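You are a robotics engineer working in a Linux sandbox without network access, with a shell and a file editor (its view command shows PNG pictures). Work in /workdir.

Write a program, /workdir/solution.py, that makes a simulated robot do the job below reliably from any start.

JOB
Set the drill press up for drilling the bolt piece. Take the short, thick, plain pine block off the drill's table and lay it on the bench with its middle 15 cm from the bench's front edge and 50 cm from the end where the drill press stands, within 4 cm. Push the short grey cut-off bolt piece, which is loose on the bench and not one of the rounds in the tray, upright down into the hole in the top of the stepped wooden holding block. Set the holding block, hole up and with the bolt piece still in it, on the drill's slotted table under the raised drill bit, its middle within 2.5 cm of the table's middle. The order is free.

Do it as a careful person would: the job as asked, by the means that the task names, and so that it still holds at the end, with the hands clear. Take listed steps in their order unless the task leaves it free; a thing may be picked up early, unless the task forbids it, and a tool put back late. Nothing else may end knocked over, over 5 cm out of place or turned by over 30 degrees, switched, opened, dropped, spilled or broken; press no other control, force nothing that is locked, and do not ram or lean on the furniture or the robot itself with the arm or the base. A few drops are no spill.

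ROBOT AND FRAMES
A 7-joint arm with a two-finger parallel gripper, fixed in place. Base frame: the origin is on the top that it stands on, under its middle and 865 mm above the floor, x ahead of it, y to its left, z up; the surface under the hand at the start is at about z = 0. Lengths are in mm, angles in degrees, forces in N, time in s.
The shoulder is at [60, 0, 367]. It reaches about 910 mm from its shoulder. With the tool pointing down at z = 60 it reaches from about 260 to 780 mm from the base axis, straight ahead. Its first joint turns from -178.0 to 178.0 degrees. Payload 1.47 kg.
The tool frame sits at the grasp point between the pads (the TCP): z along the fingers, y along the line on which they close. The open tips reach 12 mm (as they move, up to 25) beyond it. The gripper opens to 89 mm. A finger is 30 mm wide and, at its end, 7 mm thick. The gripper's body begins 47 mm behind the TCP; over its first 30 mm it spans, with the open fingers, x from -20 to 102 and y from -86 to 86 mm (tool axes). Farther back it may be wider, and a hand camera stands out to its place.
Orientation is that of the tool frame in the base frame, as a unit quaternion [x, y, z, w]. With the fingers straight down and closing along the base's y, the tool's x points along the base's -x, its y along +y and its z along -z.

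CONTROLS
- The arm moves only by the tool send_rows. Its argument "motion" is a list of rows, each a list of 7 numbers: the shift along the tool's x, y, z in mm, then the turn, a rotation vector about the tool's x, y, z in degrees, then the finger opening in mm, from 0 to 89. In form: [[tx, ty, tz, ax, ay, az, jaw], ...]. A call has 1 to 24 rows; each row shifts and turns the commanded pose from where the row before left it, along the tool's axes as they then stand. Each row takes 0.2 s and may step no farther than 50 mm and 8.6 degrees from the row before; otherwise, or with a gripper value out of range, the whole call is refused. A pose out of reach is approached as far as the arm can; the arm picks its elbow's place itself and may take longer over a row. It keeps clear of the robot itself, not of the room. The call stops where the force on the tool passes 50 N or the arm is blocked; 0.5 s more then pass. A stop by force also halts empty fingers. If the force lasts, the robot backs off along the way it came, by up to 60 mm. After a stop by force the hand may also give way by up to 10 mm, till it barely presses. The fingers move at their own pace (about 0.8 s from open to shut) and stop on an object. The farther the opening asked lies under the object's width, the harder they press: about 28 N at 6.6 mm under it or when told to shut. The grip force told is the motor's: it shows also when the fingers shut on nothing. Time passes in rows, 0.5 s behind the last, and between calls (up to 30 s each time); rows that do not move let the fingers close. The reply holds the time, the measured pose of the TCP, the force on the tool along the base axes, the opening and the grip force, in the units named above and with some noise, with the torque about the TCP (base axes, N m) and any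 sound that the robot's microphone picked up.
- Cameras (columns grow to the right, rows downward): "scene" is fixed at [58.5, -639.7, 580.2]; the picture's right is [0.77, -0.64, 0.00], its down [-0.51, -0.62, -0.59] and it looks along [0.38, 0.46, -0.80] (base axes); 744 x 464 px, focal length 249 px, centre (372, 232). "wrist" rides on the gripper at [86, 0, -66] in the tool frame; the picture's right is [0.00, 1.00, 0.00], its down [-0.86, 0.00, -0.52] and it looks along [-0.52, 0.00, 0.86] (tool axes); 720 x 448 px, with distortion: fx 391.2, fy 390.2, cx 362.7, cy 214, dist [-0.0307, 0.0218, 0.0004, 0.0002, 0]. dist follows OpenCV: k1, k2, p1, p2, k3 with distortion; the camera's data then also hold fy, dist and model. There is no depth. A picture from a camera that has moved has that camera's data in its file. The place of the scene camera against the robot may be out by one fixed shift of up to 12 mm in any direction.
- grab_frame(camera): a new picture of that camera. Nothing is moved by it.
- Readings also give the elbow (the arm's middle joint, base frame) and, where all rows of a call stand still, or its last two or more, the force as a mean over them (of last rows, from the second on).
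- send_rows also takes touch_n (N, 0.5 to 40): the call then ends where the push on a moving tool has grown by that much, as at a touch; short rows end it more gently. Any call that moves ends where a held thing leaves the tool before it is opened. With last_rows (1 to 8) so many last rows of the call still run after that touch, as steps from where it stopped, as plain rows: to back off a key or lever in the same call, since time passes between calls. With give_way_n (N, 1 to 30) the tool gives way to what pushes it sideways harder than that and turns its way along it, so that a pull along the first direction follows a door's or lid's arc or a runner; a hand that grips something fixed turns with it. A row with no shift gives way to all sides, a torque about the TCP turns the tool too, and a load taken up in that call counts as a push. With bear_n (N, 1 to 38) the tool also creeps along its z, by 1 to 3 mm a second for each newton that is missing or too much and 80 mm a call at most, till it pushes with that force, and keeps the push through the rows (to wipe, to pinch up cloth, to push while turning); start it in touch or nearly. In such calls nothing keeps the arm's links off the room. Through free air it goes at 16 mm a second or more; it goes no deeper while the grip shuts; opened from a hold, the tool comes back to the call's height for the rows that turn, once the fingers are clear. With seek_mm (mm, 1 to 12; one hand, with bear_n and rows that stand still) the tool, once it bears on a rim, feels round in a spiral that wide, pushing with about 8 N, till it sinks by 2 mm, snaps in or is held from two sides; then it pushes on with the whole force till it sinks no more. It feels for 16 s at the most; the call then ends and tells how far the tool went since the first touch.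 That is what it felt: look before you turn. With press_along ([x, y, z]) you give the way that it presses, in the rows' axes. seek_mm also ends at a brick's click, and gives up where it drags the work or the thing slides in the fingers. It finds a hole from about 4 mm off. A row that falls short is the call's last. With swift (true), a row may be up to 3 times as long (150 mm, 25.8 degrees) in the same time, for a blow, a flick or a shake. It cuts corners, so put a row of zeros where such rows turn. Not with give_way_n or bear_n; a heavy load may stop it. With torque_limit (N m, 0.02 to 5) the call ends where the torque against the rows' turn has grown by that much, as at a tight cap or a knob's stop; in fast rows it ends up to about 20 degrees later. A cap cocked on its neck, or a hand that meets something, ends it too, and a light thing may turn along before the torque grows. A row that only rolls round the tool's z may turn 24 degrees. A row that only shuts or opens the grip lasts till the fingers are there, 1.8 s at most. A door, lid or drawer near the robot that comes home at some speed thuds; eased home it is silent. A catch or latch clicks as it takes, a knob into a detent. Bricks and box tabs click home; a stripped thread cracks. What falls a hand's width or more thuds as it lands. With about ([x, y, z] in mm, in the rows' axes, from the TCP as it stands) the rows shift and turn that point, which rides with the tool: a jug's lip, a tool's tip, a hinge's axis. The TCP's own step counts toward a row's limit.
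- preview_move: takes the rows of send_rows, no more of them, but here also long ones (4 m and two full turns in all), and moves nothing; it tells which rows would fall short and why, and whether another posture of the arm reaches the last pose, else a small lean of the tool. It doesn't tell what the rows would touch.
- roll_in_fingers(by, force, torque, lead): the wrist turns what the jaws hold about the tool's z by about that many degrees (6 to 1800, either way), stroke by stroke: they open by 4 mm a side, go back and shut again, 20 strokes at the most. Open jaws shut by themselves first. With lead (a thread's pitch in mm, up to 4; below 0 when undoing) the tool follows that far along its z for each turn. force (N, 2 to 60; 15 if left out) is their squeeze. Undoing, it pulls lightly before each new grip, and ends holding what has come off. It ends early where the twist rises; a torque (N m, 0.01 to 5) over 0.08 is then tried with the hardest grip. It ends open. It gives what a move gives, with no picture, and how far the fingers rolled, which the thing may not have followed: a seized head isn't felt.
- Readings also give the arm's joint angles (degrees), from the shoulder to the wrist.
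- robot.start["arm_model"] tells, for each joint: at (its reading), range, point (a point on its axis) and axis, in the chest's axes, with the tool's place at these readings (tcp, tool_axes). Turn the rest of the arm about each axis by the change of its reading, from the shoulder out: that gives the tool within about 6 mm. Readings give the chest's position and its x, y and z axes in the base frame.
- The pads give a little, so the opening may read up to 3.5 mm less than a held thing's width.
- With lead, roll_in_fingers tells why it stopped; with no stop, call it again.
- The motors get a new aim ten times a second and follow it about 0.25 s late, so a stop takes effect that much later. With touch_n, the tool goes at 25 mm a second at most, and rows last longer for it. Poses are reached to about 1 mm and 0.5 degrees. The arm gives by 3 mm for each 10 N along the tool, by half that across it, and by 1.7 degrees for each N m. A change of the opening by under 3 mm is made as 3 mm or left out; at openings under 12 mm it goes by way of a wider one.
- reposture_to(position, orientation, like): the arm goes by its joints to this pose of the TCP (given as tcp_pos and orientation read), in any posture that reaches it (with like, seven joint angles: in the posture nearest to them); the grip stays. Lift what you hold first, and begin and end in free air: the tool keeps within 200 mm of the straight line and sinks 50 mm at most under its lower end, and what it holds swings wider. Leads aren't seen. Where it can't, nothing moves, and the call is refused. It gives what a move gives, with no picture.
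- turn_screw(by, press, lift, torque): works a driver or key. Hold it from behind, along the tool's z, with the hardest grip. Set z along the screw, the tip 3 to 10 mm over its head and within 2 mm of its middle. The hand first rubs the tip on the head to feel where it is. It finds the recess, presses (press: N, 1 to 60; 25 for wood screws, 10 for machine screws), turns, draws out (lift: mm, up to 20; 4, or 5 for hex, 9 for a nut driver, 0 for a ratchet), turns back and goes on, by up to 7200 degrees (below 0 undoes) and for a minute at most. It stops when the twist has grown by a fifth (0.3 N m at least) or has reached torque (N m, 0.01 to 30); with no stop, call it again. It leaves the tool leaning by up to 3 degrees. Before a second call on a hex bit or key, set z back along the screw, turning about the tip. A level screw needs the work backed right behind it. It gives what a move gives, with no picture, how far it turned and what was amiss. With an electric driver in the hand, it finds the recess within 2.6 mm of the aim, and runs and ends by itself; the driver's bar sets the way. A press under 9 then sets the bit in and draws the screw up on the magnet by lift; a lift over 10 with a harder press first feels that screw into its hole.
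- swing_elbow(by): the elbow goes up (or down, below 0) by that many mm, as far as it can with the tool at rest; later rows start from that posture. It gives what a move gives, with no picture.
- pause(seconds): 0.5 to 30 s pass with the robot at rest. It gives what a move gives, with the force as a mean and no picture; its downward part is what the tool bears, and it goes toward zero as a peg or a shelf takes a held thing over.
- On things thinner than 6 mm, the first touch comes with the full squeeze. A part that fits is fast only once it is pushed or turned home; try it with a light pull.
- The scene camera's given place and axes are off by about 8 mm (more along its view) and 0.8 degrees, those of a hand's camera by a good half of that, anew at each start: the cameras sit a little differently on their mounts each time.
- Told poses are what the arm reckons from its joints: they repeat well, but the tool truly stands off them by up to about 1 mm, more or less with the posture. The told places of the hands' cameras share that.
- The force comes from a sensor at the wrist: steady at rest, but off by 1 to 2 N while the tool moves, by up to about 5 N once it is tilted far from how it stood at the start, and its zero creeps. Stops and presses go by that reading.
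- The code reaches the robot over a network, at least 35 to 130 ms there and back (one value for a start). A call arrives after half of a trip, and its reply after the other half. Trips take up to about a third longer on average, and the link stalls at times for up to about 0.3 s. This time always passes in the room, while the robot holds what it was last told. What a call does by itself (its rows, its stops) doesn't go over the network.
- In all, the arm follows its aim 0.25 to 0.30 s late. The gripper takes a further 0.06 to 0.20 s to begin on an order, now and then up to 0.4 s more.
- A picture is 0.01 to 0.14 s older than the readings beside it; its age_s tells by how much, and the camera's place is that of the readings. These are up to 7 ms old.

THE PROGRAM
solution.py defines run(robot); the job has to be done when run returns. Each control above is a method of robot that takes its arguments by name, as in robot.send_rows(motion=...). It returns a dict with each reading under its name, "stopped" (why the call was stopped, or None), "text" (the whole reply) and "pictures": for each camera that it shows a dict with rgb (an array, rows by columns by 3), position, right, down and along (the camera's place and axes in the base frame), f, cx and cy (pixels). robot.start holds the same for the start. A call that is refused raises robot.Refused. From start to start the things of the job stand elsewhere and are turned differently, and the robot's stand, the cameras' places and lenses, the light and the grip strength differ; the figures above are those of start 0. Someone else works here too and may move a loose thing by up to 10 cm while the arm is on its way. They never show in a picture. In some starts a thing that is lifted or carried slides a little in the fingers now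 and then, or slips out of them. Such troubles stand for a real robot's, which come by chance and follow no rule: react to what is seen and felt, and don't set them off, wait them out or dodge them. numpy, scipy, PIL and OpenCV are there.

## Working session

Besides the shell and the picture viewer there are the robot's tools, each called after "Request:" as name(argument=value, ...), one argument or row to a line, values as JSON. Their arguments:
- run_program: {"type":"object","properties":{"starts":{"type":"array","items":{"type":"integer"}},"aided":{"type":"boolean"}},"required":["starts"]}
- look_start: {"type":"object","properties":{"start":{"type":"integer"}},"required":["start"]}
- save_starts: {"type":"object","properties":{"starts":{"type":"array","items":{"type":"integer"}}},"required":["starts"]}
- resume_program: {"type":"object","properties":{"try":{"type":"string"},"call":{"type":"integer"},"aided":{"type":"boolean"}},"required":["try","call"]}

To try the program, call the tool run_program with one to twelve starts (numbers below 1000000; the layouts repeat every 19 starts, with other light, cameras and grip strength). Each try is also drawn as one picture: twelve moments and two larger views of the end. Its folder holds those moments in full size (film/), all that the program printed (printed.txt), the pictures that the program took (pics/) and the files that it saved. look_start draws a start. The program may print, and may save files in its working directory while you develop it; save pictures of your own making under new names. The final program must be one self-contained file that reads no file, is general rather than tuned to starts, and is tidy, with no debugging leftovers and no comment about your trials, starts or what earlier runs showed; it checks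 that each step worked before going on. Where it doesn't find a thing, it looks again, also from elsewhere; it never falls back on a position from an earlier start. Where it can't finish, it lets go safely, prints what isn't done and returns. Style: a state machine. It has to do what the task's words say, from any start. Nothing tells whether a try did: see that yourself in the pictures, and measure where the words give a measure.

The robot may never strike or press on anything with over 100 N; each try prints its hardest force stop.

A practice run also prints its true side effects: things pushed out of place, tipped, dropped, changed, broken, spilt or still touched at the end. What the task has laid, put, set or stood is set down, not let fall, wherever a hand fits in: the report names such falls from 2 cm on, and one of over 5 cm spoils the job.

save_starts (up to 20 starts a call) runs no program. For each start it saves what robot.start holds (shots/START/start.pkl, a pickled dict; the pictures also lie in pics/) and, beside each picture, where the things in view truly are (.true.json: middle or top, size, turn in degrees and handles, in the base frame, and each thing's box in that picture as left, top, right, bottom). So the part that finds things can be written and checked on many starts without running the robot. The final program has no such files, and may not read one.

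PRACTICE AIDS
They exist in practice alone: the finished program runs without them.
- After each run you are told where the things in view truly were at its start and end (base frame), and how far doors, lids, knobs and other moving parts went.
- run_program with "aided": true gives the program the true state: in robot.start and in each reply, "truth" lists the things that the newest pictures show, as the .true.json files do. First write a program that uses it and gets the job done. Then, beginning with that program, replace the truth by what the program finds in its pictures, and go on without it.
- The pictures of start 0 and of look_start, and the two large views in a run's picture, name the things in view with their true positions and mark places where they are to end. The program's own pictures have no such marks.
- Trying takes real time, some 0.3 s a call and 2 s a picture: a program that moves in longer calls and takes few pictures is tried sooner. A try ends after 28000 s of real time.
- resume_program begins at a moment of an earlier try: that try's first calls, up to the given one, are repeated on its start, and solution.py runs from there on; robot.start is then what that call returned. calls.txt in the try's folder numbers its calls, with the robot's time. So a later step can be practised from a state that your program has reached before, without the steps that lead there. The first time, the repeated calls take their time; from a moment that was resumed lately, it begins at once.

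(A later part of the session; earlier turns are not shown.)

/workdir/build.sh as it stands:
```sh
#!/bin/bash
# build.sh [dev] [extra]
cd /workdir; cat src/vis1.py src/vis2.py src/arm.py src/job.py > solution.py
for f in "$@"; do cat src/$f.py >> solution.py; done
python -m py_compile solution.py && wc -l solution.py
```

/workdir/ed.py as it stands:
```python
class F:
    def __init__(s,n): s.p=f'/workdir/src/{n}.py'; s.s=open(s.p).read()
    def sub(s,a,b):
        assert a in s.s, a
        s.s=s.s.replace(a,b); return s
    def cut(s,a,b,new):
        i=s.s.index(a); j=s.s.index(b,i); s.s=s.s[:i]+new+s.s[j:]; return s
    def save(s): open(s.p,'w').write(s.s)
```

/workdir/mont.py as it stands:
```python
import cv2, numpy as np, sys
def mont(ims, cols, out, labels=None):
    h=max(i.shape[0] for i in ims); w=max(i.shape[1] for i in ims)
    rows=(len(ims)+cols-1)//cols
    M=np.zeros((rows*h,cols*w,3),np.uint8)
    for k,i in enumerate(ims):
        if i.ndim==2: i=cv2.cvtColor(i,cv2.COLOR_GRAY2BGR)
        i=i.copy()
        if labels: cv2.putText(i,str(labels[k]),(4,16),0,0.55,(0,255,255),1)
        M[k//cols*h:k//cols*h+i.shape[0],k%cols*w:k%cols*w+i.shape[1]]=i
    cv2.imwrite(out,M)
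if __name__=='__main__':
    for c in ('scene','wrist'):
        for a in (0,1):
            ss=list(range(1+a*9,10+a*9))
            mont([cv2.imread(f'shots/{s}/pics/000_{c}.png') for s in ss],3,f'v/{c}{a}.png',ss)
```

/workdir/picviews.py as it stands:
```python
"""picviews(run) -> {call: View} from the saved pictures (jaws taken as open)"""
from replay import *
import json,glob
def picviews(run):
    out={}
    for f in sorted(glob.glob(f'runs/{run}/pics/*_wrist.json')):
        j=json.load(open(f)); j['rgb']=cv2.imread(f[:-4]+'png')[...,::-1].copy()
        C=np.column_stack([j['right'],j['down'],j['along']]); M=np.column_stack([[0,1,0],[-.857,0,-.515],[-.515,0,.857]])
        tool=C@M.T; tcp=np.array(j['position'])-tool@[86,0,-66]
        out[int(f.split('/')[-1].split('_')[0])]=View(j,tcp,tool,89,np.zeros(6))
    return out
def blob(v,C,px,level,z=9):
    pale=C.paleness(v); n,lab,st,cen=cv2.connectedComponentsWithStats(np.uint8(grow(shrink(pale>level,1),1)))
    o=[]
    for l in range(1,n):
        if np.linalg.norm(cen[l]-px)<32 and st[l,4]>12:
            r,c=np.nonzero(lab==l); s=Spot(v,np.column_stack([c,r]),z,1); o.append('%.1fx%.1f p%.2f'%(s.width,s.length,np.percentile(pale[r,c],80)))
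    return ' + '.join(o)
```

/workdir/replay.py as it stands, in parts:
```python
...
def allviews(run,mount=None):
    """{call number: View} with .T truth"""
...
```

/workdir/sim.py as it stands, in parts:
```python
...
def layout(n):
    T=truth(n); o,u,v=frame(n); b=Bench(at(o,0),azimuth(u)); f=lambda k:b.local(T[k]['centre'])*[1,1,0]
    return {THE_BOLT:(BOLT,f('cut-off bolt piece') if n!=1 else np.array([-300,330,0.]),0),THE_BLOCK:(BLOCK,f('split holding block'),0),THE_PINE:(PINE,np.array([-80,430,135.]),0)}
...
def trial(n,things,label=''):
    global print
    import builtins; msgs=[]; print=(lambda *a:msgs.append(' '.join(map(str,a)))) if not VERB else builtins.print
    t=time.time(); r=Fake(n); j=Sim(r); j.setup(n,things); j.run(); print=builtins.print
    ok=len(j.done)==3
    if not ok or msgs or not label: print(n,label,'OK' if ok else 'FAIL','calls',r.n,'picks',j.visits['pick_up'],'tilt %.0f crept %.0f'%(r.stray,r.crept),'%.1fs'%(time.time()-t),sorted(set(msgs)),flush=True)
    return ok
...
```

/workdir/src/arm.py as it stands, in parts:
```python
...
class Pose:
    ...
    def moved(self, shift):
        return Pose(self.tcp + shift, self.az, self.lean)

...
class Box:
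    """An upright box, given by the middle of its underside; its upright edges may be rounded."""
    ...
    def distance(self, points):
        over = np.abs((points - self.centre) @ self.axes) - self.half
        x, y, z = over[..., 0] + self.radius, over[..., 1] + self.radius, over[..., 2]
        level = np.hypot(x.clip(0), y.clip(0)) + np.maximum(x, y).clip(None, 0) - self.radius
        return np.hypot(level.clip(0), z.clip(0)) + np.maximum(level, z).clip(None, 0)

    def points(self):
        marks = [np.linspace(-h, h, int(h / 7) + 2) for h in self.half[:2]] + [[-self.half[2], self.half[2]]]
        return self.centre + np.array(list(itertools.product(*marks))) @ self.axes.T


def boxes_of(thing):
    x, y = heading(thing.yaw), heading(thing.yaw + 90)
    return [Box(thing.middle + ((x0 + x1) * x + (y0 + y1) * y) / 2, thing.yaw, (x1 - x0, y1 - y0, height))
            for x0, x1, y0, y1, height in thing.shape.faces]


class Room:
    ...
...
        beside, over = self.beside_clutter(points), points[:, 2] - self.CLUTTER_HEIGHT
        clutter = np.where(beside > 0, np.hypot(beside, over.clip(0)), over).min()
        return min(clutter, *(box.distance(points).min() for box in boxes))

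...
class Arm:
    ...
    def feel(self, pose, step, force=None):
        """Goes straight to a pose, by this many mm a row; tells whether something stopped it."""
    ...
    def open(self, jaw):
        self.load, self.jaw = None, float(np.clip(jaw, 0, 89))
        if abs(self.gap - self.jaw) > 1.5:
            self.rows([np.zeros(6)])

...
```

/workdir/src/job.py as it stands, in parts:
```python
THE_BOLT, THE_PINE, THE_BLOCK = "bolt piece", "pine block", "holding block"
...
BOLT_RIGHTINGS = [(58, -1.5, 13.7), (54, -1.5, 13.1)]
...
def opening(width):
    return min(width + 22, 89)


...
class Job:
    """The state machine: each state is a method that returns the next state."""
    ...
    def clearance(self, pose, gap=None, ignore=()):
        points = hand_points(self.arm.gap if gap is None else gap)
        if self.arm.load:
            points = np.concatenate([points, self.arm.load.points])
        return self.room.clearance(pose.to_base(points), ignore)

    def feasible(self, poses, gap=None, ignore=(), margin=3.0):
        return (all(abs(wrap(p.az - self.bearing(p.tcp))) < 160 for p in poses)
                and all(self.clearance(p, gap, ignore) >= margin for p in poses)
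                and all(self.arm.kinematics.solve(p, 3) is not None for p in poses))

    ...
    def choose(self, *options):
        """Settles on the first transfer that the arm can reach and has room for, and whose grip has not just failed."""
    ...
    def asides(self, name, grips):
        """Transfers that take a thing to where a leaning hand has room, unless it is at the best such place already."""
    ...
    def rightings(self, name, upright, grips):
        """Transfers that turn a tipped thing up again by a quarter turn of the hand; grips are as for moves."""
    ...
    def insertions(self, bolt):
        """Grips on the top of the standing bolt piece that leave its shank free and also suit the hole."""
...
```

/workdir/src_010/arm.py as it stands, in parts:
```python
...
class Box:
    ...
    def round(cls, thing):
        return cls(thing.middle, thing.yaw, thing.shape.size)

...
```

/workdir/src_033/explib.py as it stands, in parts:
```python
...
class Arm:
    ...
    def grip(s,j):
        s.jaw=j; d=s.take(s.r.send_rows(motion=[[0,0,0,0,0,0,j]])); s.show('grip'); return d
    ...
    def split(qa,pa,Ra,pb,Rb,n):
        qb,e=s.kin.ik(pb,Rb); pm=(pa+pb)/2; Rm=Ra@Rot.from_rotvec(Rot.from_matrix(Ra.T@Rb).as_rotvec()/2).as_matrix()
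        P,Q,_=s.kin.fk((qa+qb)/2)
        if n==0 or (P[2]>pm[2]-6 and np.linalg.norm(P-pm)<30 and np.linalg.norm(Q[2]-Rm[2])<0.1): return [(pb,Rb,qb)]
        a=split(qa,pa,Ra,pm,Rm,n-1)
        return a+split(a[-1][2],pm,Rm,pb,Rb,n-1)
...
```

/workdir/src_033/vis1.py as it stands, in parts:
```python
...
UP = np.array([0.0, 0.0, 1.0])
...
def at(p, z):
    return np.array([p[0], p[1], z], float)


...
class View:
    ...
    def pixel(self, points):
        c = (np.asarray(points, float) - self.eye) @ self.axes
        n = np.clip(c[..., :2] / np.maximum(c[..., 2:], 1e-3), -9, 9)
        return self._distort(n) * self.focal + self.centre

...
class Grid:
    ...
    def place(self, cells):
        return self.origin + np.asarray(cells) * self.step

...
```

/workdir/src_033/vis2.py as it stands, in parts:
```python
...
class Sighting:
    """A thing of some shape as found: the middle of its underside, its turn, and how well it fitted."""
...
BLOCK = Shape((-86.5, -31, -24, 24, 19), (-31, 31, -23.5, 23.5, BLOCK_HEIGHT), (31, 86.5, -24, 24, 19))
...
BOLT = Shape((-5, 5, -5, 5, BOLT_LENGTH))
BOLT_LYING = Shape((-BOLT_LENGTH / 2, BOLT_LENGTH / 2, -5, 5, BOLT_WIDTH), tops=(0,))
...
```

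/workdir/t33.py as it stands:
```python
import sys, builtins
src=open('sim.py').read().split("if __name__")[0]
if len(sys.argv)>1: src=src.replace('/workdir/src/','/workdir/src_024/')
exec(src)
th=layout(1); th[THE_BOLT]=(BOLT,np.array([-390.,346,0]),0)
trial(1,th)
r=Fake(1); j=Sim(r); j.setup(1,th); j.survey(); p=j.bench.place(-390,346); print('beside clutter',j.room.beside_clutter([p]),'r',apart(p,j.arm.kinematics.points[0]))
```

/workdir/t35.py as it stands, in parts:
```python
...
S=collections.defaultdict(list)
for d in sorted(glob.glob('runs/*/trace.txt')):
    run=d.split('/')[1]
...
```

```bash
cd /workdir; cat > e34.py <<'EOF'
from ed import F
f = F('arm')
f.sub('''    def distance(self, points, ignore=None):
        """The least distance of these points from anything but the named thing and the bench top."""
        boxes = self.fixed + [box for name, thing in self.things.items() if name != ignore for box in boxes_of(thing)]
''', '''    def distance(self, points, ignore=()):
        """The least distance of these points from anything but the named things and the bench top."""
        boxes = self.fixed + [box for name in self.things.keys() - ignore for box in boxes_of(self.things[name])]
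''')
f.sub('def clearance(self, points, ignore=None)', 'def clearance(self, points, ignore=())')
f.save()
f = F('job')
f.sub('def clearance(self, pose, gap=None, ignore=None)', 'def clearance(self, pose, gap=None, ignore=())')
f.sub('gap=None, ignore=None, margin=3.0', 'gap=None, ignore=(), margin=3.0')
f.sub('self.room.distance(outline, name) < 10', 'self.room.distance(outline, [name]) < 10')
f.sub('self.room.distance(outline, name) > margin', 'self.room.distance(outline, [name]) > margin')
f.sub('opening(t.width), t.name)', 'opening(t.width), [t.name])')
f.sub('(0, 0, 25))], 70, name)', '(0, 0, 25))], 70, [name])')
f.sub('opening(width), name)', 'opening(width), [name])')
f.sub('self.feasible(poses, 20, THE_BLOCK, 8)', 'self.feasible(poses, 20, [THE_BLOCK, THE_BOLT], 8)')
f.sub('self.clearance(grip, 32, THE_BOLT)', 'self.clearance(grip, 32, [THE_BOLT])')
f.sub('ignore=THE_BLOCK', 'ignore=[THE_BLOCK]')
f.sub('''            return self.choose(self.insertions(bolt))
        grips = [(lean, back, 1.2 + abs(lean) / 4) for lean in (0, 15, -15, 30) for back in (-lean / 3, 10, -10)]
        return self.choose(self.rightings(THE_BOLT, BOLT, BOLT_RIGHTINGS), self.asides(THE_BOLT, grips))
''', '''            return self.choose(self.insertions(bolt), self.asides(THE_BOLT, STANDING_GRIPS))
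        return self.choose(self.rightings(THE_BOLT, BOLT, BOLT_RIGHTINGS), self.asides(THE_BOLT, LYING_GRIPS))
''')
f.sub('''BLOCK_RIGHTINGS = ''', '''STANDING_GRIPS = [(0, back, 16) for back in (0, 7, -7, 11, -11)]
LYING_GRIPS = [(0, back, 4) for back in (0, 7, -7, 11, -11)] + [(15, -7, 8), (-15, 7, 8), (30, -10, 11.5)]
BLOCK_RIGHTINGS = ''')
f.sub('arm.feel(grip.moved(-5 * UP), 0.7, 3)', 'arm.feel(grip.moved(-8 * UP), 0.7, 3)')
f.sub('return Sighting(BOLT, at(first.place(height), floor), 0)', 'return Sighting(BOLT, at(first.place(height), floor), self.room.things[THE_BLOCK].yaw)')
f.save()
EOF
python e34.py; grep -n "ignore\|feasible(\|distance(" src/job.py | cut -c1-140 | grep -n "name\b\|THE_"
cat > fuzz2.py <<'EOF'
import sys, builtins
exec(open('sim.py').read().split("if __name__")[0])
g=np.random.default_rng(int(sys.argv[1])); ok=0; N=int(sys.argv[2]); kinds=collections.Counter()
oc=Job.choose
def ch(self,*a):
    r=oc(self,*a); t=self.transfer
    if not self.visits['pick_up']: kinds[(self.T[THE_BOLT].shape is BOLT and 'stand' or 'lie', int(self.T[THE_BOLT].middle[2]), t.name[:4], t.then.__name__, 'w%.0f'%t.width,'skew%d'%abs(t.skew))]+=1
    return r
Job.choose=ch
for i in range(N):
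    n=int(g.integers(19)); th=layout(n); sh=(BOLT,BOLT_LYING)[i%2]; B=boxes_of(Sighting(BLOCK,0*UP,0))
    while True:
        p=np.array([g.uniform(-100,100),g.uniform(-20,50),0]); yaw=g.uniform(0,360)*(sh is not BOLT)
        p[2]=max([2*b.half[2] for b in B if b.distance(at(p,1))<0]+[0])
        if min(b.distance(Box(p+.1*UP,yaw,sh.size).points()).min() for b in B)>0: break
    th[THE_BOLT]=(sh,th[THE_BLOCK][1]+p,yaw)
    ok+=trial(n,th,'%s %s y%.0f'%('stand' if sh is BOLT else 'lie',p,yaw))
print(ok,'of',N)
for k in sorted(kinds): print(*k,kinds[k])
EOF
time python fuzz2.py 1 70 | cut -c1-170
```

```text
6:282:        floors = range(0, 49, 8) if name in self.fallen and self.room.distance(outline, [name]) < 10 else [0]
7:351:            if not any(map(t.grips_like, self.failed)) and self.feasible(poses, opening(t.width), [t.name]):
8:362:            if self.room.distance(outline, [name]) > margin and local[:, 0].max() < -10 and local[:, 1].min() > 10:
10:402:            if self.feasible([Pose(place + 14 * UP, bearing, 58, (0, 0, 25))], 70, [name]):
11:415:            if self.feasible([grip, hover(grip)], opening(width), [name]):
15:570:            if self.feasible(poses, 20, [THE_BLOCK, THE_BOLT], 8):
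16:632:            if self.feasible([pose, pose.moved(-27 * UP)], ignore=[THE_BLOCK]):
70 of 70
lie 0 bolt put_down w10 skew0 3
lie 0 bolt put_down w27 skew0 2
lie 0 bolt put_down w27 skew12 1
lie 0 bolt put_down w27 skew24 1
lie 19 bolt put_down w10 skew0 8
lie 19 bolt put_down w10 skew12 2
lie 19 bolt put_down w10 skew24 1
lie 19 bolt put_down w27 skew0 3
lie 19 bolt put_down w27 skew12 1
lie 19 hold put_down w47 skew0 1
lie 46 bolt put_down w10 skew0 10
lie 46 bolt put_down w27 skew0 2
stand 0 bolt insert_bolt w10 skew0 6
stand 0 bolt put_down w10 skew0 8
stand 0 hold put_down w47 skew0 3
stand 19 bolt insert_bolt w10 skew0 8
stand 19 bolt put_down w10 skew0 4
stand 19 hold put_down w47 skew0 1
stand 46 bolt insert_bolt w10 skew0 5
real	1m53.434s
user	1m53.243s
sys	0m0.279s
```

```bash
cd /workdir; python - <<'EOF'
from ed import F
f = F('job')
f.sub('self.visits[state.__name__] < 14', 'self.visits[state.__name__] < 20')
f.sub('self.visits["recover"] < 40', 'self.visits["recover"] < 50')
f.save()
EOF
python sim.py | grep -c OK; python t33.py | head -1; python fuzz.py lying 2 14 | tail -2; ./build.sh; awk 'length>120' solution.py | wc -l; cp solution.py solution_035.py; rm -rf src_035; cp -r src src_035; ./build.sh dev fault5
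```

```text
19
1  OK calls 117 picks 4 tilt 2 crept 63 1.4s []
lying 14 of 14
1546 solution.py
0
1624 solution.py
Exception ignored on flushing sys.stdout:
BrokenPipeError: [Errno 32] Broken pipe
```

Request:
run_program(
  starts=[73,74,75,77,78,80],
  aided=true,
)

```text
start 73: the program ran to its end; ended at 373 s after 278 calls; force stops 0; side effects: none; picture: runs/035_start73/film.png
truly, at the start (base frame, mm): pine packer middle [900.0, 230.0, 151.0], turned 0.0 degrees; cut-off bolt piece middle [615.0, -15.0, 14.0], turned -129.0 degrees; holding block bore top [715.0, -90.0, 23.0], turned 0.0 degrees; split holding block middle [710.0, -89.0, 23.0], turned 0.0 degrees; top of the drill table top [900.0, 250.0, 135.0], turned 0.0 degrees; clamp pad middle [466.0, 115.0, 12.0], slid to 0.0 (shut -34.0, open 58.0); rusty screw clamp middle [455.0, 152.0, 12.0], turned 0.0 degrees; clamp screw middle [561.0, 115.0, 13.0], turned to -0.0 degrees (shut -6120.0, open 10440.0); quill lock lever middle [853.0, 210.0, 407.0], turned to 90.0 degrees (shut 0.0, open 90.0); steel round middle [577.0, 290.0, 9.0], turned 115.0 degrees; vice screw middle [231.0, 170.0, 43.0], turned to -0.0 degrees (shut -4200.0, open 3540.0); thread tap middle [345.0, 275.0, 9.0], turned 80.0 degrees; steel round middle [591.0, 319.0, 9.0], turned 75.0 degrees; brass round middle [622.0, 313.0, 9.0], turned 160.0 degrees; stock tray middle [630.0, 310.0, 8.0], turned 0.0 degrees; aluminium round middle [677.0, 283.0, 9.0], turned 102.0 degrees
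truly, at the end (base frame, mm): pine packer middle [900.0, 230.0, 151.0], turned 0.0 degrees; cut-off bolt piece middle [702.0, -85.0, 36.0], turned -102.0 degrees; holding block bore top [702.0, -85.0, 23.0], turned 0.0 degrees; split holding block middle [696.0, -84.0, 23.0], turned 0.0 degrees; clamp screw middle [561.0, 115.0, 13.0], turned to -0.0 degrees (shut -6120.0, open 10440.0); clamp pad middle [466.0, 115.0, 12.0], slid to 0.0 (shut -34.0, open 58.0); right bench drawer middle [630.0, 1.0, -122.0], slid to 0.0 (shut 0.0, open 340.0); rusty screw clamp middle [455.0, 152.0, 12.0], turned 0.0 degrees; quill lock lever middle [853.0, 210.0, 407.0], turned to 90.0 degrees (shut 0.0, open 90.0); 9.5 mm drill bit middle [911.0, 252.0, 260.0], turned 0.0 degrees; aluminium round middle [677.0, 283.0, 9.0], turned 102.0 degrees; chuck sleeve middle [911.0, 252.0, 326.0], turned to 0.0 degrees (shut -290.0, open 700.0); chuck collar middle [911.0, 252.0, 350.0], turned to -0.0 degrees (shut 0.0, open 360.0); drill table middle [897.0, 276.0, 126.0], turned to 0.0 degrees (shut 0.0, open 60.0); steel round middle [577.0, 290.0, 9.0], turned 115.0 degrees; stock tray middle [630.0, 310.0, 8.0], turned 0.0 degrees
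truly, parts that move: clamp pad slides from -34 (shut) to 58 (open) mm: 0 at the start, 0 to 0 on the way, 0 at the end; clamp screw turns from -6120 (shut) to 10440 (open) degrees: -0 at the start, -0 to -0 on the way, -0 at the end; quill lock lever turns from 0 (shut) to 90 (open) degrees: 90 at the start, 90 to 90 on the way, 90 at the end; vice screw turns from -4200 (shut) to 3540 (open) degrees: -0 at the start, -0 to -0 on the way, 0 at the end; chuck collar turns from 0 (shut) to 360 (open) degrees: -0 at the start, -0 to -0 on the way, -0 at the end; chuck sleeve turns from -290 (shut) to 700 (open) degrees: 0 at the start, 0 to 0 on the way, 0 at the end; drill table turns from 0 (shut) to 60 (open) degrees: 0 at the start, 0 to 0 on the way, 0 at the end; belt guard lid turns from 0 (shut) to 105 (open) degrees: -0 at the start, -0 to -0 on the way, -0 at the end
insert_bolt: the bolt piece slipped out of the fingers
insert_bolt: the bolt piece slipped out of the fingers
put_down: the bolt piece slipped out of the fingers
insert_bolt: the bolt piece did not go into the hole
insert_bolt: the bolt piece did not go into the hole
insert_bolt: the bolt piece did not go into the hole
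The drill press is set up.

start 74: the program ran to its end; ended at 335 s after 251 calls; force stops 0; side effects: none; picture: runs/035_start74/film.png
truly, at the start (base frame, mm): pine packer middle [693.0, -368.0, 151.0], turned -45.0 degrees; cut-off bolt piece middle [467.0, -340.0, 14.0], turned -18.0 degrees; holding block bore top [434.0, -434.0, 23.0], turned -45.0 degrees; split holding block middle [431.0, -430.0, 23.0], turned -45.0 degrees; top of the drill table top [707.0, -354.0, 135.0], turned -45.0 degrees
truly, at the end (base frame, mm): pine packer middle [693.0, -368.0, 151.0], turned -45.0 degrees; cut-off bolt piece middle [433.0, -431.0, 36.0], turned 18.0 degrees; holding block bore top [433.0, -432.0, 23.0], turned -45.0 degrees; split holding block middle [430.0, -427.0, 23.0], turned -45.0 degrees; 9.5 mm drill bit middle [716.0, -360.0, 260.0], turned -45.0 degrees; clamp screw middle [372.0, -209.0, 13.0], turned to 0.0 degrees (shut -6120.0, open 10440.0); drill table middle [723.0, -333.0, 126.0], turned to 0.0 degrees (shut 0.0, open 60.0); aluminium round middle [573.0, -173.0, 9.0], turned 57.0 degrees; right bench drawer middle [340.0, -339.0, -122.0], slid to 0.0 (shut 0.0, open 340.0); clamp pad middle [305.0, -142.0, 12.0], slid to 0.0 (shut -34.0, open 58.0); aluminium round middle [610.0, -145.0, 9.0], turned 145.0 degrees; stock tray middle [559.0, -120.0, 8.0], turned -45.0 degrees; brass round middle [555.0, -112.0, 9.0], turned 115.0 degrees; steel round middle [507.0, -97.0, 9.0], turned 70.0 degrees; rusty screw clamp middle [323.0, -108.0, 12.0], turned -45.0 degrees; brass round middle [592.0, -117.0, 9.0], turned 37.0 degrees
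truly, parts that move: clamp screw turns from -6120 (shut) to 10440 (open) degrees: -0 at the start, -0 to -0 on the way, 0 at the end; clamp pad slides from -34 (shut) to 58 (open) mm: 0 at the start, 0 to 0 on the way, 0 at the end; chuck sleeve turns from -290 (shut) to 700 (open) degrees: 0 at the start, 0 to 0 on the way, 0 at the end; work lamp button slides from 0 (shut) to 3 (open) mm: -0 at the start, -0 to -0 on the way, -0 at the end; drill table turns from 0 (shut) to 60 (open) degrees: 0 at the start, 0 to 0 on the way, 0 at the end; table collar slides from 0 (shut) to 130 (open) mm: -0 at the start, -0 to -0 on the way, -0 at the end; chuck collar turns from 0 (shut) to 360 (open) degrees: -0 at the start, -0 to -0 on the way, -0 at the end; right bench drawer slides from 0 (shut) to 340 (open) mm: 0 at the start, 0 to 0 on the way, 0 at the end
insert_bolt: the bolt piece slipped out of the fingers
insert_bolt: the bolt piece slipped out of the fingers
The drill press is set up.

start 75: the program ran to its end; ended at 367 s after 260 calls; force stops 0; side effects: none; picture: runs/035_start75/film.png
truly, at the start (base frame, mm): pine packer middle [658.0, -332.0, 151.0], turned -45.0 degrees; cut-off bolt piece middle [404.0, -341.0, 14.0], turned 165.0 degrees; holding block bore top [287.0, -405.0, 23.0], turned -45.0 degrees; split holding block middle [283.0, -401.0, 23.0], turned -45.0 degrees; top of the drill table top [672.0, -318.0, 135.0], turned -45.0 degrees; quill lock lever middle [610.0, -313.0, 407.0], turned to 90.0 degrees (shut 0.0, open 90.0); start button middle [626.0, -359.0, 424.0], slid to -0.0 (shut 0.0, open 4.0); speed dial middle [636.0, -377.0, 454.0], turned to -0.0 degrees (shut 0.0, open 220.0);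 chuck collar middle [681.0, -324.0, 350.0], turned to -0.0 degrees (shut 0.0, open 360.0); chuck sleeve middle [681.0, -324.0, 326.0], turned to 0.0 degrees (shut -290.0, open 700.0); stop button middle [655.0, -384.0, 424.0], slid to -0.0 (shut 0.0, open 4.0); 9.5 mm drill bit middle [681.0, -324.0, 260.0], turned -45.0 degrees; feed handle middle [767.0, -355.0, 433.0], turned to -121.3 degrees (shut -122.0, open 48.0); belt guard lid middle [767.0, -221.0, 544.0], turned to -0.0 degrees (shut 0.0, open 105.0); drill table middle [688.0, -298.0, 126.0], turned to 0.0 degrees (shut 0.0, open 60.0); aluminium round middle [537.0, -137.0, 9.0], turned 57.0 degrees
truly, at the end (base frame, mm): pine packer middle [658.0, -332.0, 151.0], turned -45.0 degrees; cut-off bolt piece middle [284.0, -404.0, 36.0], turned -6.0 degrees; holding block bore top [284.0, -404.0, 23.0], turned -46.0 degrees; split holding block middle [281.0, -400.0, 23.0], turned -46.0 degrees; top of the drill table top [672.0, -318.0, 135.0], turned -45.0 degrees; clamp screw middle [337.0, -174.0, 13.0], turned to -0.0 degrees (shut -6120.0, open 10440.0); right bench drawer middle [305.0, -303.0, -122.0], slid to 0.0 (shut 0.0, open 340.0); rusty screw clamp middle [288.0, -73.0, 12.0], turned -45.0 degrees; quill lock lever middle [610.0, -313.0, 407.0], turned to 90.0 degrees (shut 0.0, open 90.0); start button middle [626.0, -359.0, 424.0], slid to -0.0 (shut 0.0, open 4.0); 9.5 mm drill bit middle [681.0, -324.0, 260.0], turned -45.0 degrees; chuck sleeve middle [681.0, -324.0, 326.0], turned to 0.0 degrees (shut -290.0, open 700.0); speed dial middle [636.0, -377.0, 454.0], turned to -0.0 degrees (shut 0.0, open 220.0); chuck collar middle [681.0, -324.0, 350.0], turned to -0.0 degrees (shut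 0.0, open 360.0); stop button middle [655.0, -384.0, 424.0], slid to -0.0 (shut 0.0, open 4.0); drill table middle [688.0, -298.0, 126.0], turned to 0.0 degrees (shut 0.0, open 60.0)
truly, parts that move: quill lock lever turns from 0 (shut) to 90 (open) degrees: 90 at the start, 90 to 90 on the way, 90 at the end; start button slides from 0 (shut) to 4 (open) mm: -0 at the start, -0 to -0 on the way, -0 at the end; speed dial turns from 0 (shut) to 220 (open) degrees: -0 at the start, -0 to -0 on the way, -0 at the end; chuck collar turns from 0 (shut) to 360 (open) degrees: -0 at the start, -0 to -0 on the way, -0 at the end; chuck sleeve turns from -290 (shut) to 700 (open) degrees: 0 at the start, 0 to 0 on the way, 0 at the end; stop button slides from 0 (shut) to 4 (open) mm: -0 at the start, -0 to -0 on the way, -0 at the end; feed handle turns from -122 (shut) to 48 (open) degrees: -121.3 at the start, -121.3 to -121.3 on the way, -121.3 at the end; belt guard lid turns from 0 (shut) to 105 (open) degrees: -0 at the start, -0 to -0 on the way, -0 at the end
insert_bolt: the bolt piece slipped out of the fingers
insert_bolt: the bolt piece slipped out of the fingers
The drill press is set up.

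start 77: the program ran to its end; ended at 533 s after 415 calls; force stops 0; side effects: none; picture: runs/035_start77/film.png
truly, at the start (base frame, mm): pine packer middle [764.0, -367.0, 151.0], turned -45.0 degrees; workbench top [184.0, 240.0, 0.0], turned -45.0 degrees; cut-off bolt piece middle [325.0, -365.0, 14.0], turned -178.0 degrees; holding block bore top [407.0, -510.0, 23.0], turned -45.0 degrees; split holding block middle [403.0, -505.0, 23.0], turned -45.0 degrees; top of the drill table top [778.0, -353.0, 135.0], turned -45.0 degrees; quill lock lever middle [716.0, -348.0, 407.0], turned to 90.0 degrees (shut 0.0, open 90.0)
truly, at the end (base frame, mm): pine packer middle [764.0, -367.0, 151.0], turned -45.0 degrees; workbench top [184.0, 240.0, 0.0], turned -45.0 degrees; cut-off bolt piece middle [405.0, -506.0, 36.0], turned 71.0 degrees; holding block bore top [405.0, -506.0, 23.0], turned -46.0 degrees; split holding block middle [402.0, -502.0, 23.0], turned -46.0 degrees; top of the drill table top [778.0, -353.0, 135.0], turned -45.0 degrees; clamp screw middle [443.0, -209.0, 13.0], turned to -0.0 degrees (shut -6120.0, open 10440.0); right bench drawer middle [411.0, -339.0, -122.0], slid to 0.0 (shut 0.0, open 340.0); quill lock lever middle [716.0, -348.0, 407.0], turned to 90.0 degrees (shut 0.0, open 90.0); start button middle [733.0, -394.0, 424.0], slid to -0.0 (shut 0.0, open 4.0); 9.5 mm drill bit middle [787.0, -360.0, 260.0], turned -45.0 degrees; speed dial middle [742.0, -413.0, 454.0], turned to -0.0 degrees (shut 0.0, open 220.0); stop button middle [762.0, -419.0, 424.0], slid to -0.0 (shut 0.0, open 4.0); chuck sleeve middle [787.0, -360.0, 326.0], turned to 0.0 degrees (shut -290.0, open 700.0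); rusty screw clamp middle [394.0, -108.0, 12.0], turned -45.0 degrees; chuck collar middle [787.0, -360.0, 350.0], turned to -0.0 degrees (shut 0.0, open 360.0)
truly, parts that move: quill lock lever turns from 0 (shut) to 90 (open) degrees: 90 at the start, 90 to 90 on the way, 90 at the end; start button slides from 0 (shut) to 4 (open) mm: -0 at the start, -0 to -0 on the way, -0 at the end; speed dial turns from 0 (shut) to 220 (open) degrees: -0 at the start, -0 to -0 on the way, -0 at the end; stop button slides from 0 (shut) to 4 (open) mm: -0 at the start, -0 to -0 on the way, -0 at the end; quill slides from -36 (shut) to 14 (open) mm: -36 at the start, -36 to -36 on the way, -36 at the end; chuck collar turns from 0 (shut) to 360 (open) degrees: -0 at the start, -0 to -0 on the way, -0 at the end; clamp screw turns from -6120 (shut) to 10440 (open) degrees: -0 at the start, -0 to -0 on the way, -0 at the end; chuck sleeve turns from -290 (shut) to 700 (open) degrees: 0 at the start, 0 to 0 on the way, 0 at the end
insert_bolt: the bolt piece slipped out of the fingers
pick_up: the bolt piece has moved
pick_up: the bolt piece slipped out of the fingers
pick_up: the bolt piece slipped out of the fingers
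insert_bolt: the bolt piece slipped out of the fingers
pick_up: the bolt piece slipped out of the fingers
The drill press is set up.

start 78: the program ran to its end; ended at 464 s after 437 calls; force stops 0; side effects: none; picture: runs/035_start78/film.png
truly, at the start (base frame, mm): pine packer middle [799.0, -403.0, 151.0], turned -45.0 degrees; workbench top [219.0, 205.0, 0.0], turned -45.0 degrees; cut-off bolt piece middle [373.0, -278.0, 14.0], turned -169.0 degrees; holding block bore top [454.0, -597.0, 23.0], turned -45.0 degrees; split holding block middle [451.0, -592.0, 23.0], turned -45.0 degrees; top of the drill table top [813.0, -389.0, 135.0], turned -45.0 degrees; vice screw middle [283.0, 28.0, 43.0], turned to -0.0 degrees (shut -4200.0, open 3540.0); thread tap middle [438.0, 22.0, 9.0], turned 35.0 degrees; vice jaw middle [219.0, 92.0, 32.0], slid to -0.0 (shut -35.0, open 30.0)
truly, at the end (base frame, mm): pine packer middle [799.0, -403.0, 151.0], turned -45.0 degrees; workbench top [219.0, 205.0, 0.0], turned -45.0 degrees; cut-off bolt piece middle [428.0, -561.0, 36.0], turned -168.0 degrees; holding block bore top [454.0, -597.0, 23.0], turned -45.0 degrees; split holding block middle [451.0, -592.0, 23.0], turned -45.0 degrees; top of the drill table top [813.0, -389.0, 135.0], turned -45.0 degrees; right bench drawer middle [446.0, -374.0, -122.0], slid to 0.0 (shut 0.0, open 340.0); clamp screw middle [478.0, -244.0, 13.0], turned to -0.0 degrees (shut -6120.0, open 10440.0); clamp pad middle [411.0, -178.0, 12.0], slid to 0.0 (shut -34.0, open 58.0); drill table middle [829.0, -368.0, 126.0], turned to 0.0 degrees (shut 0.0, open 60.0); rusty screw clamp middle [429.0, -143.0, 12.0], turned -45.0 degrees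; 9.5 mm drill bit middle [822.0, -395.0, 260.0], turned -45.0 degrees
truly, parts that move: vice screw turns from -4200 (shut) to 3540 (open) degrees: -0 at the start, -0 to -0 on the way, -0 at the end; vice jaw slides from -35 (shut) to 30 (open) mm: -0 at the start, -0 to -0 on the way, -0 at the end; clamp screw turns from -6120 (shut) to 10440 (open) degrees: -0 at the start, -0 to -0 on the way, -0 at the end; clamp pad slides from -34 (shut) to 58 (open) mm: 0 at the start, 0 to 0 on the way, 0 at the end; work lamp button slides from 0 (shut) to 3 (open) mm: -0 at the start, -0 to -0 on the way, -0 at the end; drill table turns from 0 (shut) to 60 (open) degrees: 0 at the start, 0 to 0 on the way, 0 at the end; table collar slides from 0 (shut) to 130 (open) mm: -0 at the start, -0 to -0 on the way, -0 at the end; chuck sleeve turns from -290 (shut) to 700 (open) degrees: 0 at the start, 0 to 0 on the way, 0 at the end
insert_bolt: the bolt piece slipped out of the fingers
find_bolt: there is no room for a grip
find_bolt: there is no room for a grip
find_bolt: the bolt piece is not to be seen
find_bolt: there is no room for a grip
find_bolt: there is no room for a grip
find_bolt: there is no room for a grip
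find_bolt: there is no room for a grip
find_bolt: there is no room for a grip
find_bolt: there is no room for a grip
find_bolt: there is no room for a grip
find_bolt: there is no room for a grip
find_bolt: there is no room for a grip
find_bolt: there is no room for a grip
find_bolt: there is no room for a grip
find_bolt: there is no room for a grip
find_bolt: there is no room for a grip
find_bolt: there is no room for a grip
find_bolt: there is no room for a grip
find_bolt: there is no room for a grip
Not done: the bolt piece is not in the holding block's hole

start 80: the program ran to its end; ended at 354 s after 266 calls; force stops 0; side effects: none; picture: runs/035_start80/film.png
truly, at the start (base frame, mm): pine packer middle [728.0, -332.0, 151.0], turned -45.0 degrees; workbench top [148.0, 276.0, 0.0], turned -45.0 degrees; cut-off bolt piece middle [701.0, -142.0, 14.0], turned -39.0 degrees; holding block bore top [444.0, -417.0, 23.0], turned -45.0 degrees; split holding block middle [441.0, -413.0, 23.0], turned -45.0 degrees; top of the drill table top [743.0, -318.0, 135.0], turned -45.0 degrees; quill lock lever middle [681.0, -313.0, 407.0], turned to 90.0 degrees (shut 0.0, open 90.0); start button middle [697.0, -359.0, 424.0], slid to -0.0 (shut 0.0, open 4.0); speed dial middle [707.0, -377.0, 454.0], turned to -0.0 degrees (shut 0.0, open 220.0); stop button middle [726.0, -384.0, 424.0], slid to -0.0 (shut 0.0, open 4.0)
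truly, at the end (base frame, mm): pine packer middle [728.0, -332.0, 151.0], turned -45.0 degrees; workbench top [148.0, 276.0, 0.0], turned -45.0 degrees; cut-off bolt piece middle [441.0, -420.0, 36.0], turned -32.0 degrees; holding block bore top [441.0, -420.0, 23.0], turned -41.0 degrees; split holding block middle [438.0, -416.0, 23.0], turned -41.0 degrees; top of the drill table top [743.0, -318.0, 135.0], turned -45.0 degrees; quill lock lever middle [681.0, -313.0, 407.0], turned to 90.0 degrees (shut 0.0, open 90.0); 9.5 mm drill bit middle [751.0, -324.0, 260.0], turned -45.0 degrees; start button middle [697.0, -359.0, 424.0], slid to -0.0 (shut 0.0, open 4.0); clamp screw middle [407.0, -174.0, 13.0], turned to -0.0 degrees (shut -6120.0, open 10440.0); chuck sleeve middle [751.0, -324.0, 326.0], turned to 0.0 degrees (shut -290.0, open 700.0); stop button middle [726.0, -384.0, 424.0], slid to -0.0 (shut 0.0, open 4.0); chuck collar middle [751.0, -324.0, 350.0], turned to -0.0 degrees (shut 0.0, open 360.0); speed dial middle [707.0, -377.0, 454.0], turned to -0.0 degrees (shut 0.0, open 220.0); drill table middle [759.0, -298.0, 126.0], turned to 0.0 degrees (shut 0.0, open 60.0); quill middle [751.0, -324.0, 427.0], slid to -36.0 (shut -36.0, open 14.0)
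truly, parts that move: quill lock lever turns from 0 (shut) to 90 (open) degrees: 90 at the start, 90 to 90 on the way, 90 at the end; start button slides from 0 (shut) to 4 (open) mm: -0 at the start, -0 to -0 on the way, -0 at the end; speed dial turns from 0 (shut) to 220 (open) degrees: -0 at the start, -0 to -0 on the way, -0 at the end; stop button slides from 0 (shut) to 4 (open) mm: -0 at the start, -0 to -0 on the way, -0 at the end; quill slides from -36 (shut) to 14 (open) mm: -36 at the start, -36 to -36 on the way, -36 at the end; chuck collar turns from 0 (shut) to 360 (open) degrees: -0 at the start, -0 to -0 on the way, -0 at the end; chuck sleeve turns from -290 (shut) to 700 (open) degrees: 0 at the start, 0 to 0 on the way, 0 at the end; clamp screw turns from -6120 (shut) to 10440 (open) degrees: -0 at the start, -0 to -0 on the way, -0 at the end
insert_bolt: the bolt piece slipped out of the fingers
insert_bolt: the bolt piece slipped out of the fingers
The drill press is set up.
```

```bash
cd /workdir; ./build.sh
f() { sed 's/pin \[[^]]*\] y[-0-9]* t0//; s/ \[[- 0-9]*\] *\(stopped.\{10\}\)\?.*$/ \1/' | cut -c1-140; }
grep "note bolt\|note hold" runs/035_start78/trace.txt | tail -2; grep "PIC.*cut" runs/035_start78/trace.txt | tail -1 | cut -c30-; echo; grep -m1 -B15 "did not go" runs/035_start73/trace.txt | f; echo; grep -B2 -A0 "did not go" runs/035_start73/trace.txt | grep "touch_n" | f;  grep "hole (" runs/035_start73/trace.txt | cut -c1-100; echo; grep -B7 "!! pick_up: the bolt piece slipped" runs/035_start77/trace.txt | grep -v "note\|touch_n': 8" | f
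```

```text
1546 solution.py
   note holding block [-189.5   49.7    0. ] y-46.0 s0.91 [173.   48.   46.5]
   note bolt piece [-225.8   56.1   19. ] y-46.0 s1.00 [10.  10.  26.6]
. ] y-45 t0 cut [-227.3   56.    36. ] y-168 t33 spl [-189.1   50.5   23. ] y-45 t0

203 send 5  t262 [-430.7  201.3   85.8] az0 l0 F [-0.5  0.5 -1.1] g 9.6 27.5 
== insert_bolt
204 repo 0  t264 [-345.9  116.1   90.5] az-8 l15 F [-0.6  0.9 -0.5] g 9.6 28.8 
205 repo 0  t265 [-296.2  115.4  112.7] az-8 l15 F [-0.3  0.4 -0.6] g 9.6 27.5 
207 PIC   cut [-290.3  116.    86. ] y-126 t15 spl [-268.3  112.2   23. ] y0 t0
   hole (array([-261.8,  112. ,   46.5]), 'err(out,aside)', array([0.4, 0.8]))
208 send 6 {'touch_n': 6} t268 [-283.8  115.3   96.4] az-8 l15 F [-0.1  0.6 -0.6] g 9.6 28.0 
210 PIC   cut [-278.3  116.1   70. ] y-126 t15 spl [-268.3  112.2   23. ] y0 t0
   hole (array([-262. ,  111.8,   46.5]), 'err(out,aside)', array([0.2, 0.6]))
211 send 5 {'touch_n': 6} t271 [-268.4  112.7   93.3] az-8 l15 F [-0.1  0.5  0. ] g 9.6 28.2 
212 send 21 {'touch_n': 2} t273 [-268.4  112.8   87.5] az-8 l15 F [ 0.   0.  -0.4] g 9.6 28.0 stopped in row 9:
213 send 11 {'bear_n': 3} t276 [-274.6  113.2   87.1] az-8 l16 F [1.3 0.1 3.4] g 9.1 28.5 
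214 send 11 {'bear_n': 3} t279 [-266.6  112.6   87.7] az-8 l0 F [0.1 0.1 3.2] g 9.1 27.8 
215 send 12 {'touch_n': 8} t281 [-265.9  112.6   87.3] az-8 l0 F [-0.9  0.4  1.6] g 9.1 27.8 stopped in row 8:
216 send 7  t283 [-265.9  112.1  113. ] az-8 l0 F [-0.4  0.3 -0.6] g 9.1 27.8 
!! insert_bolt: the bolt piece did not go into the hole

215 send 12 {'touch_n': 8} t281 [-265.9  112.6   87.3] az-8 l0 F [-0.9  0.4  1.6] g 9.1 27.8 stopped in row 8:
234 send 12 {'touch_n': 8} t307 [-269.2  114.1   87.1] az-8 l-0 F [-1.9  0.7  1.7] g 9.1 28.4 stopped in row 8:
251 send 13 {'touch_n': 8} t332 [-274.   116.9   88.5] az-7 l-0 F [-0.9  0.8  1.2] g 9.1 28.4 stopped in row 7:
   hole (array([-261.8,  111.8,   46.5]), 'err(out,aside)', array([0.4, 0.6]))
   hole (array([-261.8,  112. ,   46.5]), 'err(out,aside)', array([0.4, 0.8]))
   hole (array([-262. ,  111.8,   46.5]), 'err(out,aside)', array([0.2, 0.6]))
   hole (array([-266.2,  113.7,   46.5]), 'err(out,aside)', array([1. , 0.7]))
   hole (array([-266.4,  113.7,   46.5]), 'err(out,aside)', array([0.8, 0.7]))
   hole (array([-270.4,  115.5,   46.5]), 'err(out,aside)', array([0.8, 0.5]))
   hole (array([-270.6,  115.3,   46.5]), 'err(out,aside)', array([0.7, 0.2]))
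   hole (array([-271.8,  115.9,   46.5]), 'err(out,aside)', array([0.4, 0.8]))
   hole (array([-271.6,  115.7,   46.5]), 'err(out,aside)', array([0.6, 0.6]))

158 PIC   cut [-340.9  140.6   14. ] y139 t0 spl [-236.9   74.9   23. ] y-45 t0
159 send 1  t200 [-342.   140.6   86.1] az-51 l0 F [-0.2  0.   0.2] g 31.4 0.0 
161 send 1  t204 [-341.7  140.8   41.1] az-51 l-0 F [-0.2  0.3  0.2] g 9.2 27.9 
162 send 1  t204 [-341.7  140.8   41.1] az-51 l-0 F [-0.2  0.3  0.2] g 9.2 27.6 
163 send 5  t206 [-342.9  141.    86.2] az-50 l0 F [-0.1  0.1  0.3] g 8.9 0.0 
!! pick_up: the bolt piece slipped out of the fingers
--
213 send 1  t271 [-267.3  200.2   72. ] az-43 l58 F [0.5 0.3 0.4] g 31.4 0.0 
215 send 18 {'touch_n': 3} t276 [-266.4  200.7   25.9] az-44 l58 F [0.3 0.1 1. ] g 31.4 0.1 stopped in row 12
216 send 3  t278 [-266.4  200.6   27.5] az-43 l58 F [0.5 0.3 0.4] g 31.4 0.0 
217 send 1  t279 [-266.4  200.7   27.5] az-43 l58 F [0.6 0.3 0.5] g 9.6 27.3 
218 send 1  t280 [-266.4  200.7   27.5] az-43 l58 F [0.6 0.4 0.5] g 9.6 28.0 
219 send 5  t281 [-267.8  200.1   72.3] az-43 l58 F [0.1 0.2 0. ] g 0.0 22.5 stopped in row 5:
!! pick_up: the bolt piece slipped out of the fingers
--
362 PIC   cut [-340.2  139.9   14. ] y84 t0 spl [-236.9   74.9   23. ] y-45 t0
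363 send 1  t466 [-341.1  140.8   86. ] az-51 l0 F [-0.1  0.   0.3] g 31.1 0.0 
365 send 1  t470 [-341.5  139.9   40.9] az-51 l-0 F [ 0.  -0.1  0.4] g 9.6 27.8 
366 send 1  t471 [-341.5  139.9   40.9] az-51 l-0 F [ 0.  -0.1  0.4] g 9.6 27.7 
367 send 5  t472 [-341.6  139.8   80.3] az-51 l0 F [0.  0.3 0.3] g 0.0 21.8 stopped in row 5:
!! pick_up: the bolt piece slipped out of the fingers
```

```bash
cd /workdir; cat > t38.py <<'EOF'
from picviews import *
from mont import mont
ims=[]
for run,n in (('035_start73',210),('035_start74',None),('035_start80',None)):
    V=allviews(run)
    if n is None: n=max(k for k,v in V.items() if 8<v.gap<11)
    v=V[n]; im=(255*(v.picture['rgb'][...,::-1]/255.)**.6).astype(np.uint8)
    c=v.pixel(v.tcp+v.tool@[0,0,35]).astype(int); x0,y0=c[0]-50,c[1]-45
    im=cv2.resize(im[y0:y0+100,x0:x0+100],None,fx=4,fy=4,interpolation=cv2.INTER_CUBIC)
    for y in (-4.85,4.85):
        for p in ([0,y,41],[0,y,33],[15,y,25],[15,y,15]):
            q=(v.pixel(v.tcp+v.tool@p)-[x0,y0]+.5)*4-.5; cv2.circle(im,tuple(np.round(q).astype(int)),2,(0,0,255),-1)
    ims.append(im)
mont(ims,3,'v/l.png',['73','74','80'])
EOF
python t38.py; grep -h mount runs/035_start{73,74,80}/trace.txt | cut -c1-60
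```

```text
   mount [-2.45, -2.53, 4.16, -0.56, -0.29, -0.56] bench [ 9
   mount [-1.46, -3.66, 0.9, 0.07, 0.28, 0.18] bench [ 444.4
   mount [-0.19, 2.18, -0.06, -0.33, 0.07, 0.22] bench [ 481
```

View /workdir/v/l.png

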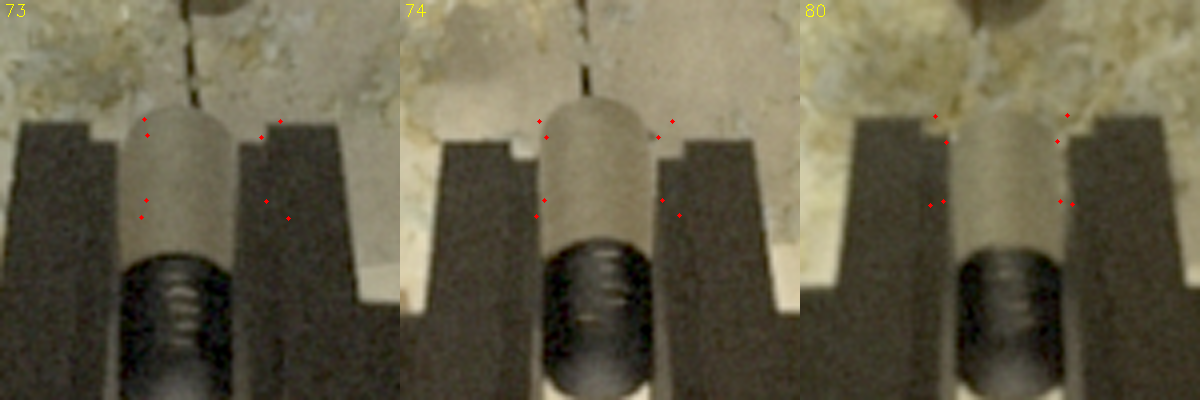

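```bash
cd /workdir; cat > e35.py <<'EOF'
from ed import F
f = F('vis2')
f.sub('''def best_match(''', '''def finger_offset(view):
    """How far along the tool's y the nearly shut fingers show from where they are, by the symmetry of their edges."""
    points = np.stack(np.broadcast_arrays(15, np.linspace(-20, 20, 401), np.arange(8, 18)[:, None]), -1)
    pixels = np.float32(view.pixel(view.tcp + points @ view.tool.T))
    edges = np.diff(cv2.remap(view.light, pixels, None, cv2.INTER_LINEAR).mean(0))
    symmetry = np.convolve(edges, -edges)
    offsets = 0.05 * (np.arange(len(symmetry)) - len(symmetry) // 2)
    return offsets[np.argmax(symmetry * (np.abs(offsets) < 3.5))]


def best_match(''')
f.save()
EOF
python e35.py; cat > t39.py <<'EOF'
from picviews import *
out=[]
for d in sorted(glob.glob('runs/*/trace.txt')):
    run=d.split('/')[1]
    try: V=allviews(run)
    except Exception: continue
    L=open(d).read().split('\n'); ns=[int(L[i-1].split()[0]) for i,l in enumerate(L) if l.startswith('   hole (') and ' PIC' in L[i-1]]
    o=[finger_offset(V[n]) for n in ns if n in V and 8<V[n].gap<11]
    if o: out.append('%s %+.1f±%.1f%s'%(run.replace('_start','/'),np.median(o),np.ptp(o)/2,' MISS%d'%sum('did not go' in l for l in L) if any('did not go' in l for l in L) else ''))
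print('; '.join(out))
EOF
python t39.py
```

```text
007/5 +0.2±0.0; 008/5 +0.4±0.1; 009/15 +0.9±0.0; 009/18 -2.0±0.2; 009/2 +1.1±0.1; 010/18 -1.9±0.1; 010/3 +0.2±0.1; 010/4 +0.1±0.1; 010/8 -0.4±0.0; 011/11 -0.2±0.2; 011/18 -2.0±0.1; 012/16 -0.5±0.0; 012/6 -0.2±0.1; 012/7 -0.7±0.1; 013/0 -1.8±0.0; 013/1 +0.5±0.1; 013/10 -0.6±0.1; 013/9 -0.8±0.0; 014/12 +1.0±0.1; 014/13 +1.4±0.1; 014/14 +2.1±0.1; 014/17 +0.8±0.1; 014/30 +0.1±0.1; 014/37 +0.3±0.1; 014/41 +0.9±0.0; 014/45 +1.0±0.2; 017/50 +0.2±0.1; 017/51 -0.9±0.1; 017/52 -0.5±0.1; 017/53 +1.1±0.1; 017/54 +0.1±0.1; 017/55 -0.9±0.0; 017/56 +0.0±0.1; 017/57 +0.2±0.1; 023/66 +1.6±0.0; 023/67 +0.7±0.2; 023/68 -1.1±0.1; 023/69 +2.5±0.1; 023/72 -0.3±0.1; 025/117 -0.9±0.0; 025/118 -0.2±0.1; 034/73 -2.5±0.0; 034/74 -0.9±0.0; 034/76 -0.5±0.1; 034/79 -0.6±0.0; 035/73 -2.3±0.2 MISS3; 035/74 -0.7±0.1; 035/75 +1.2±0.0; 035/77 -0.4±0.0; 035/80 +0.5±0.1
```

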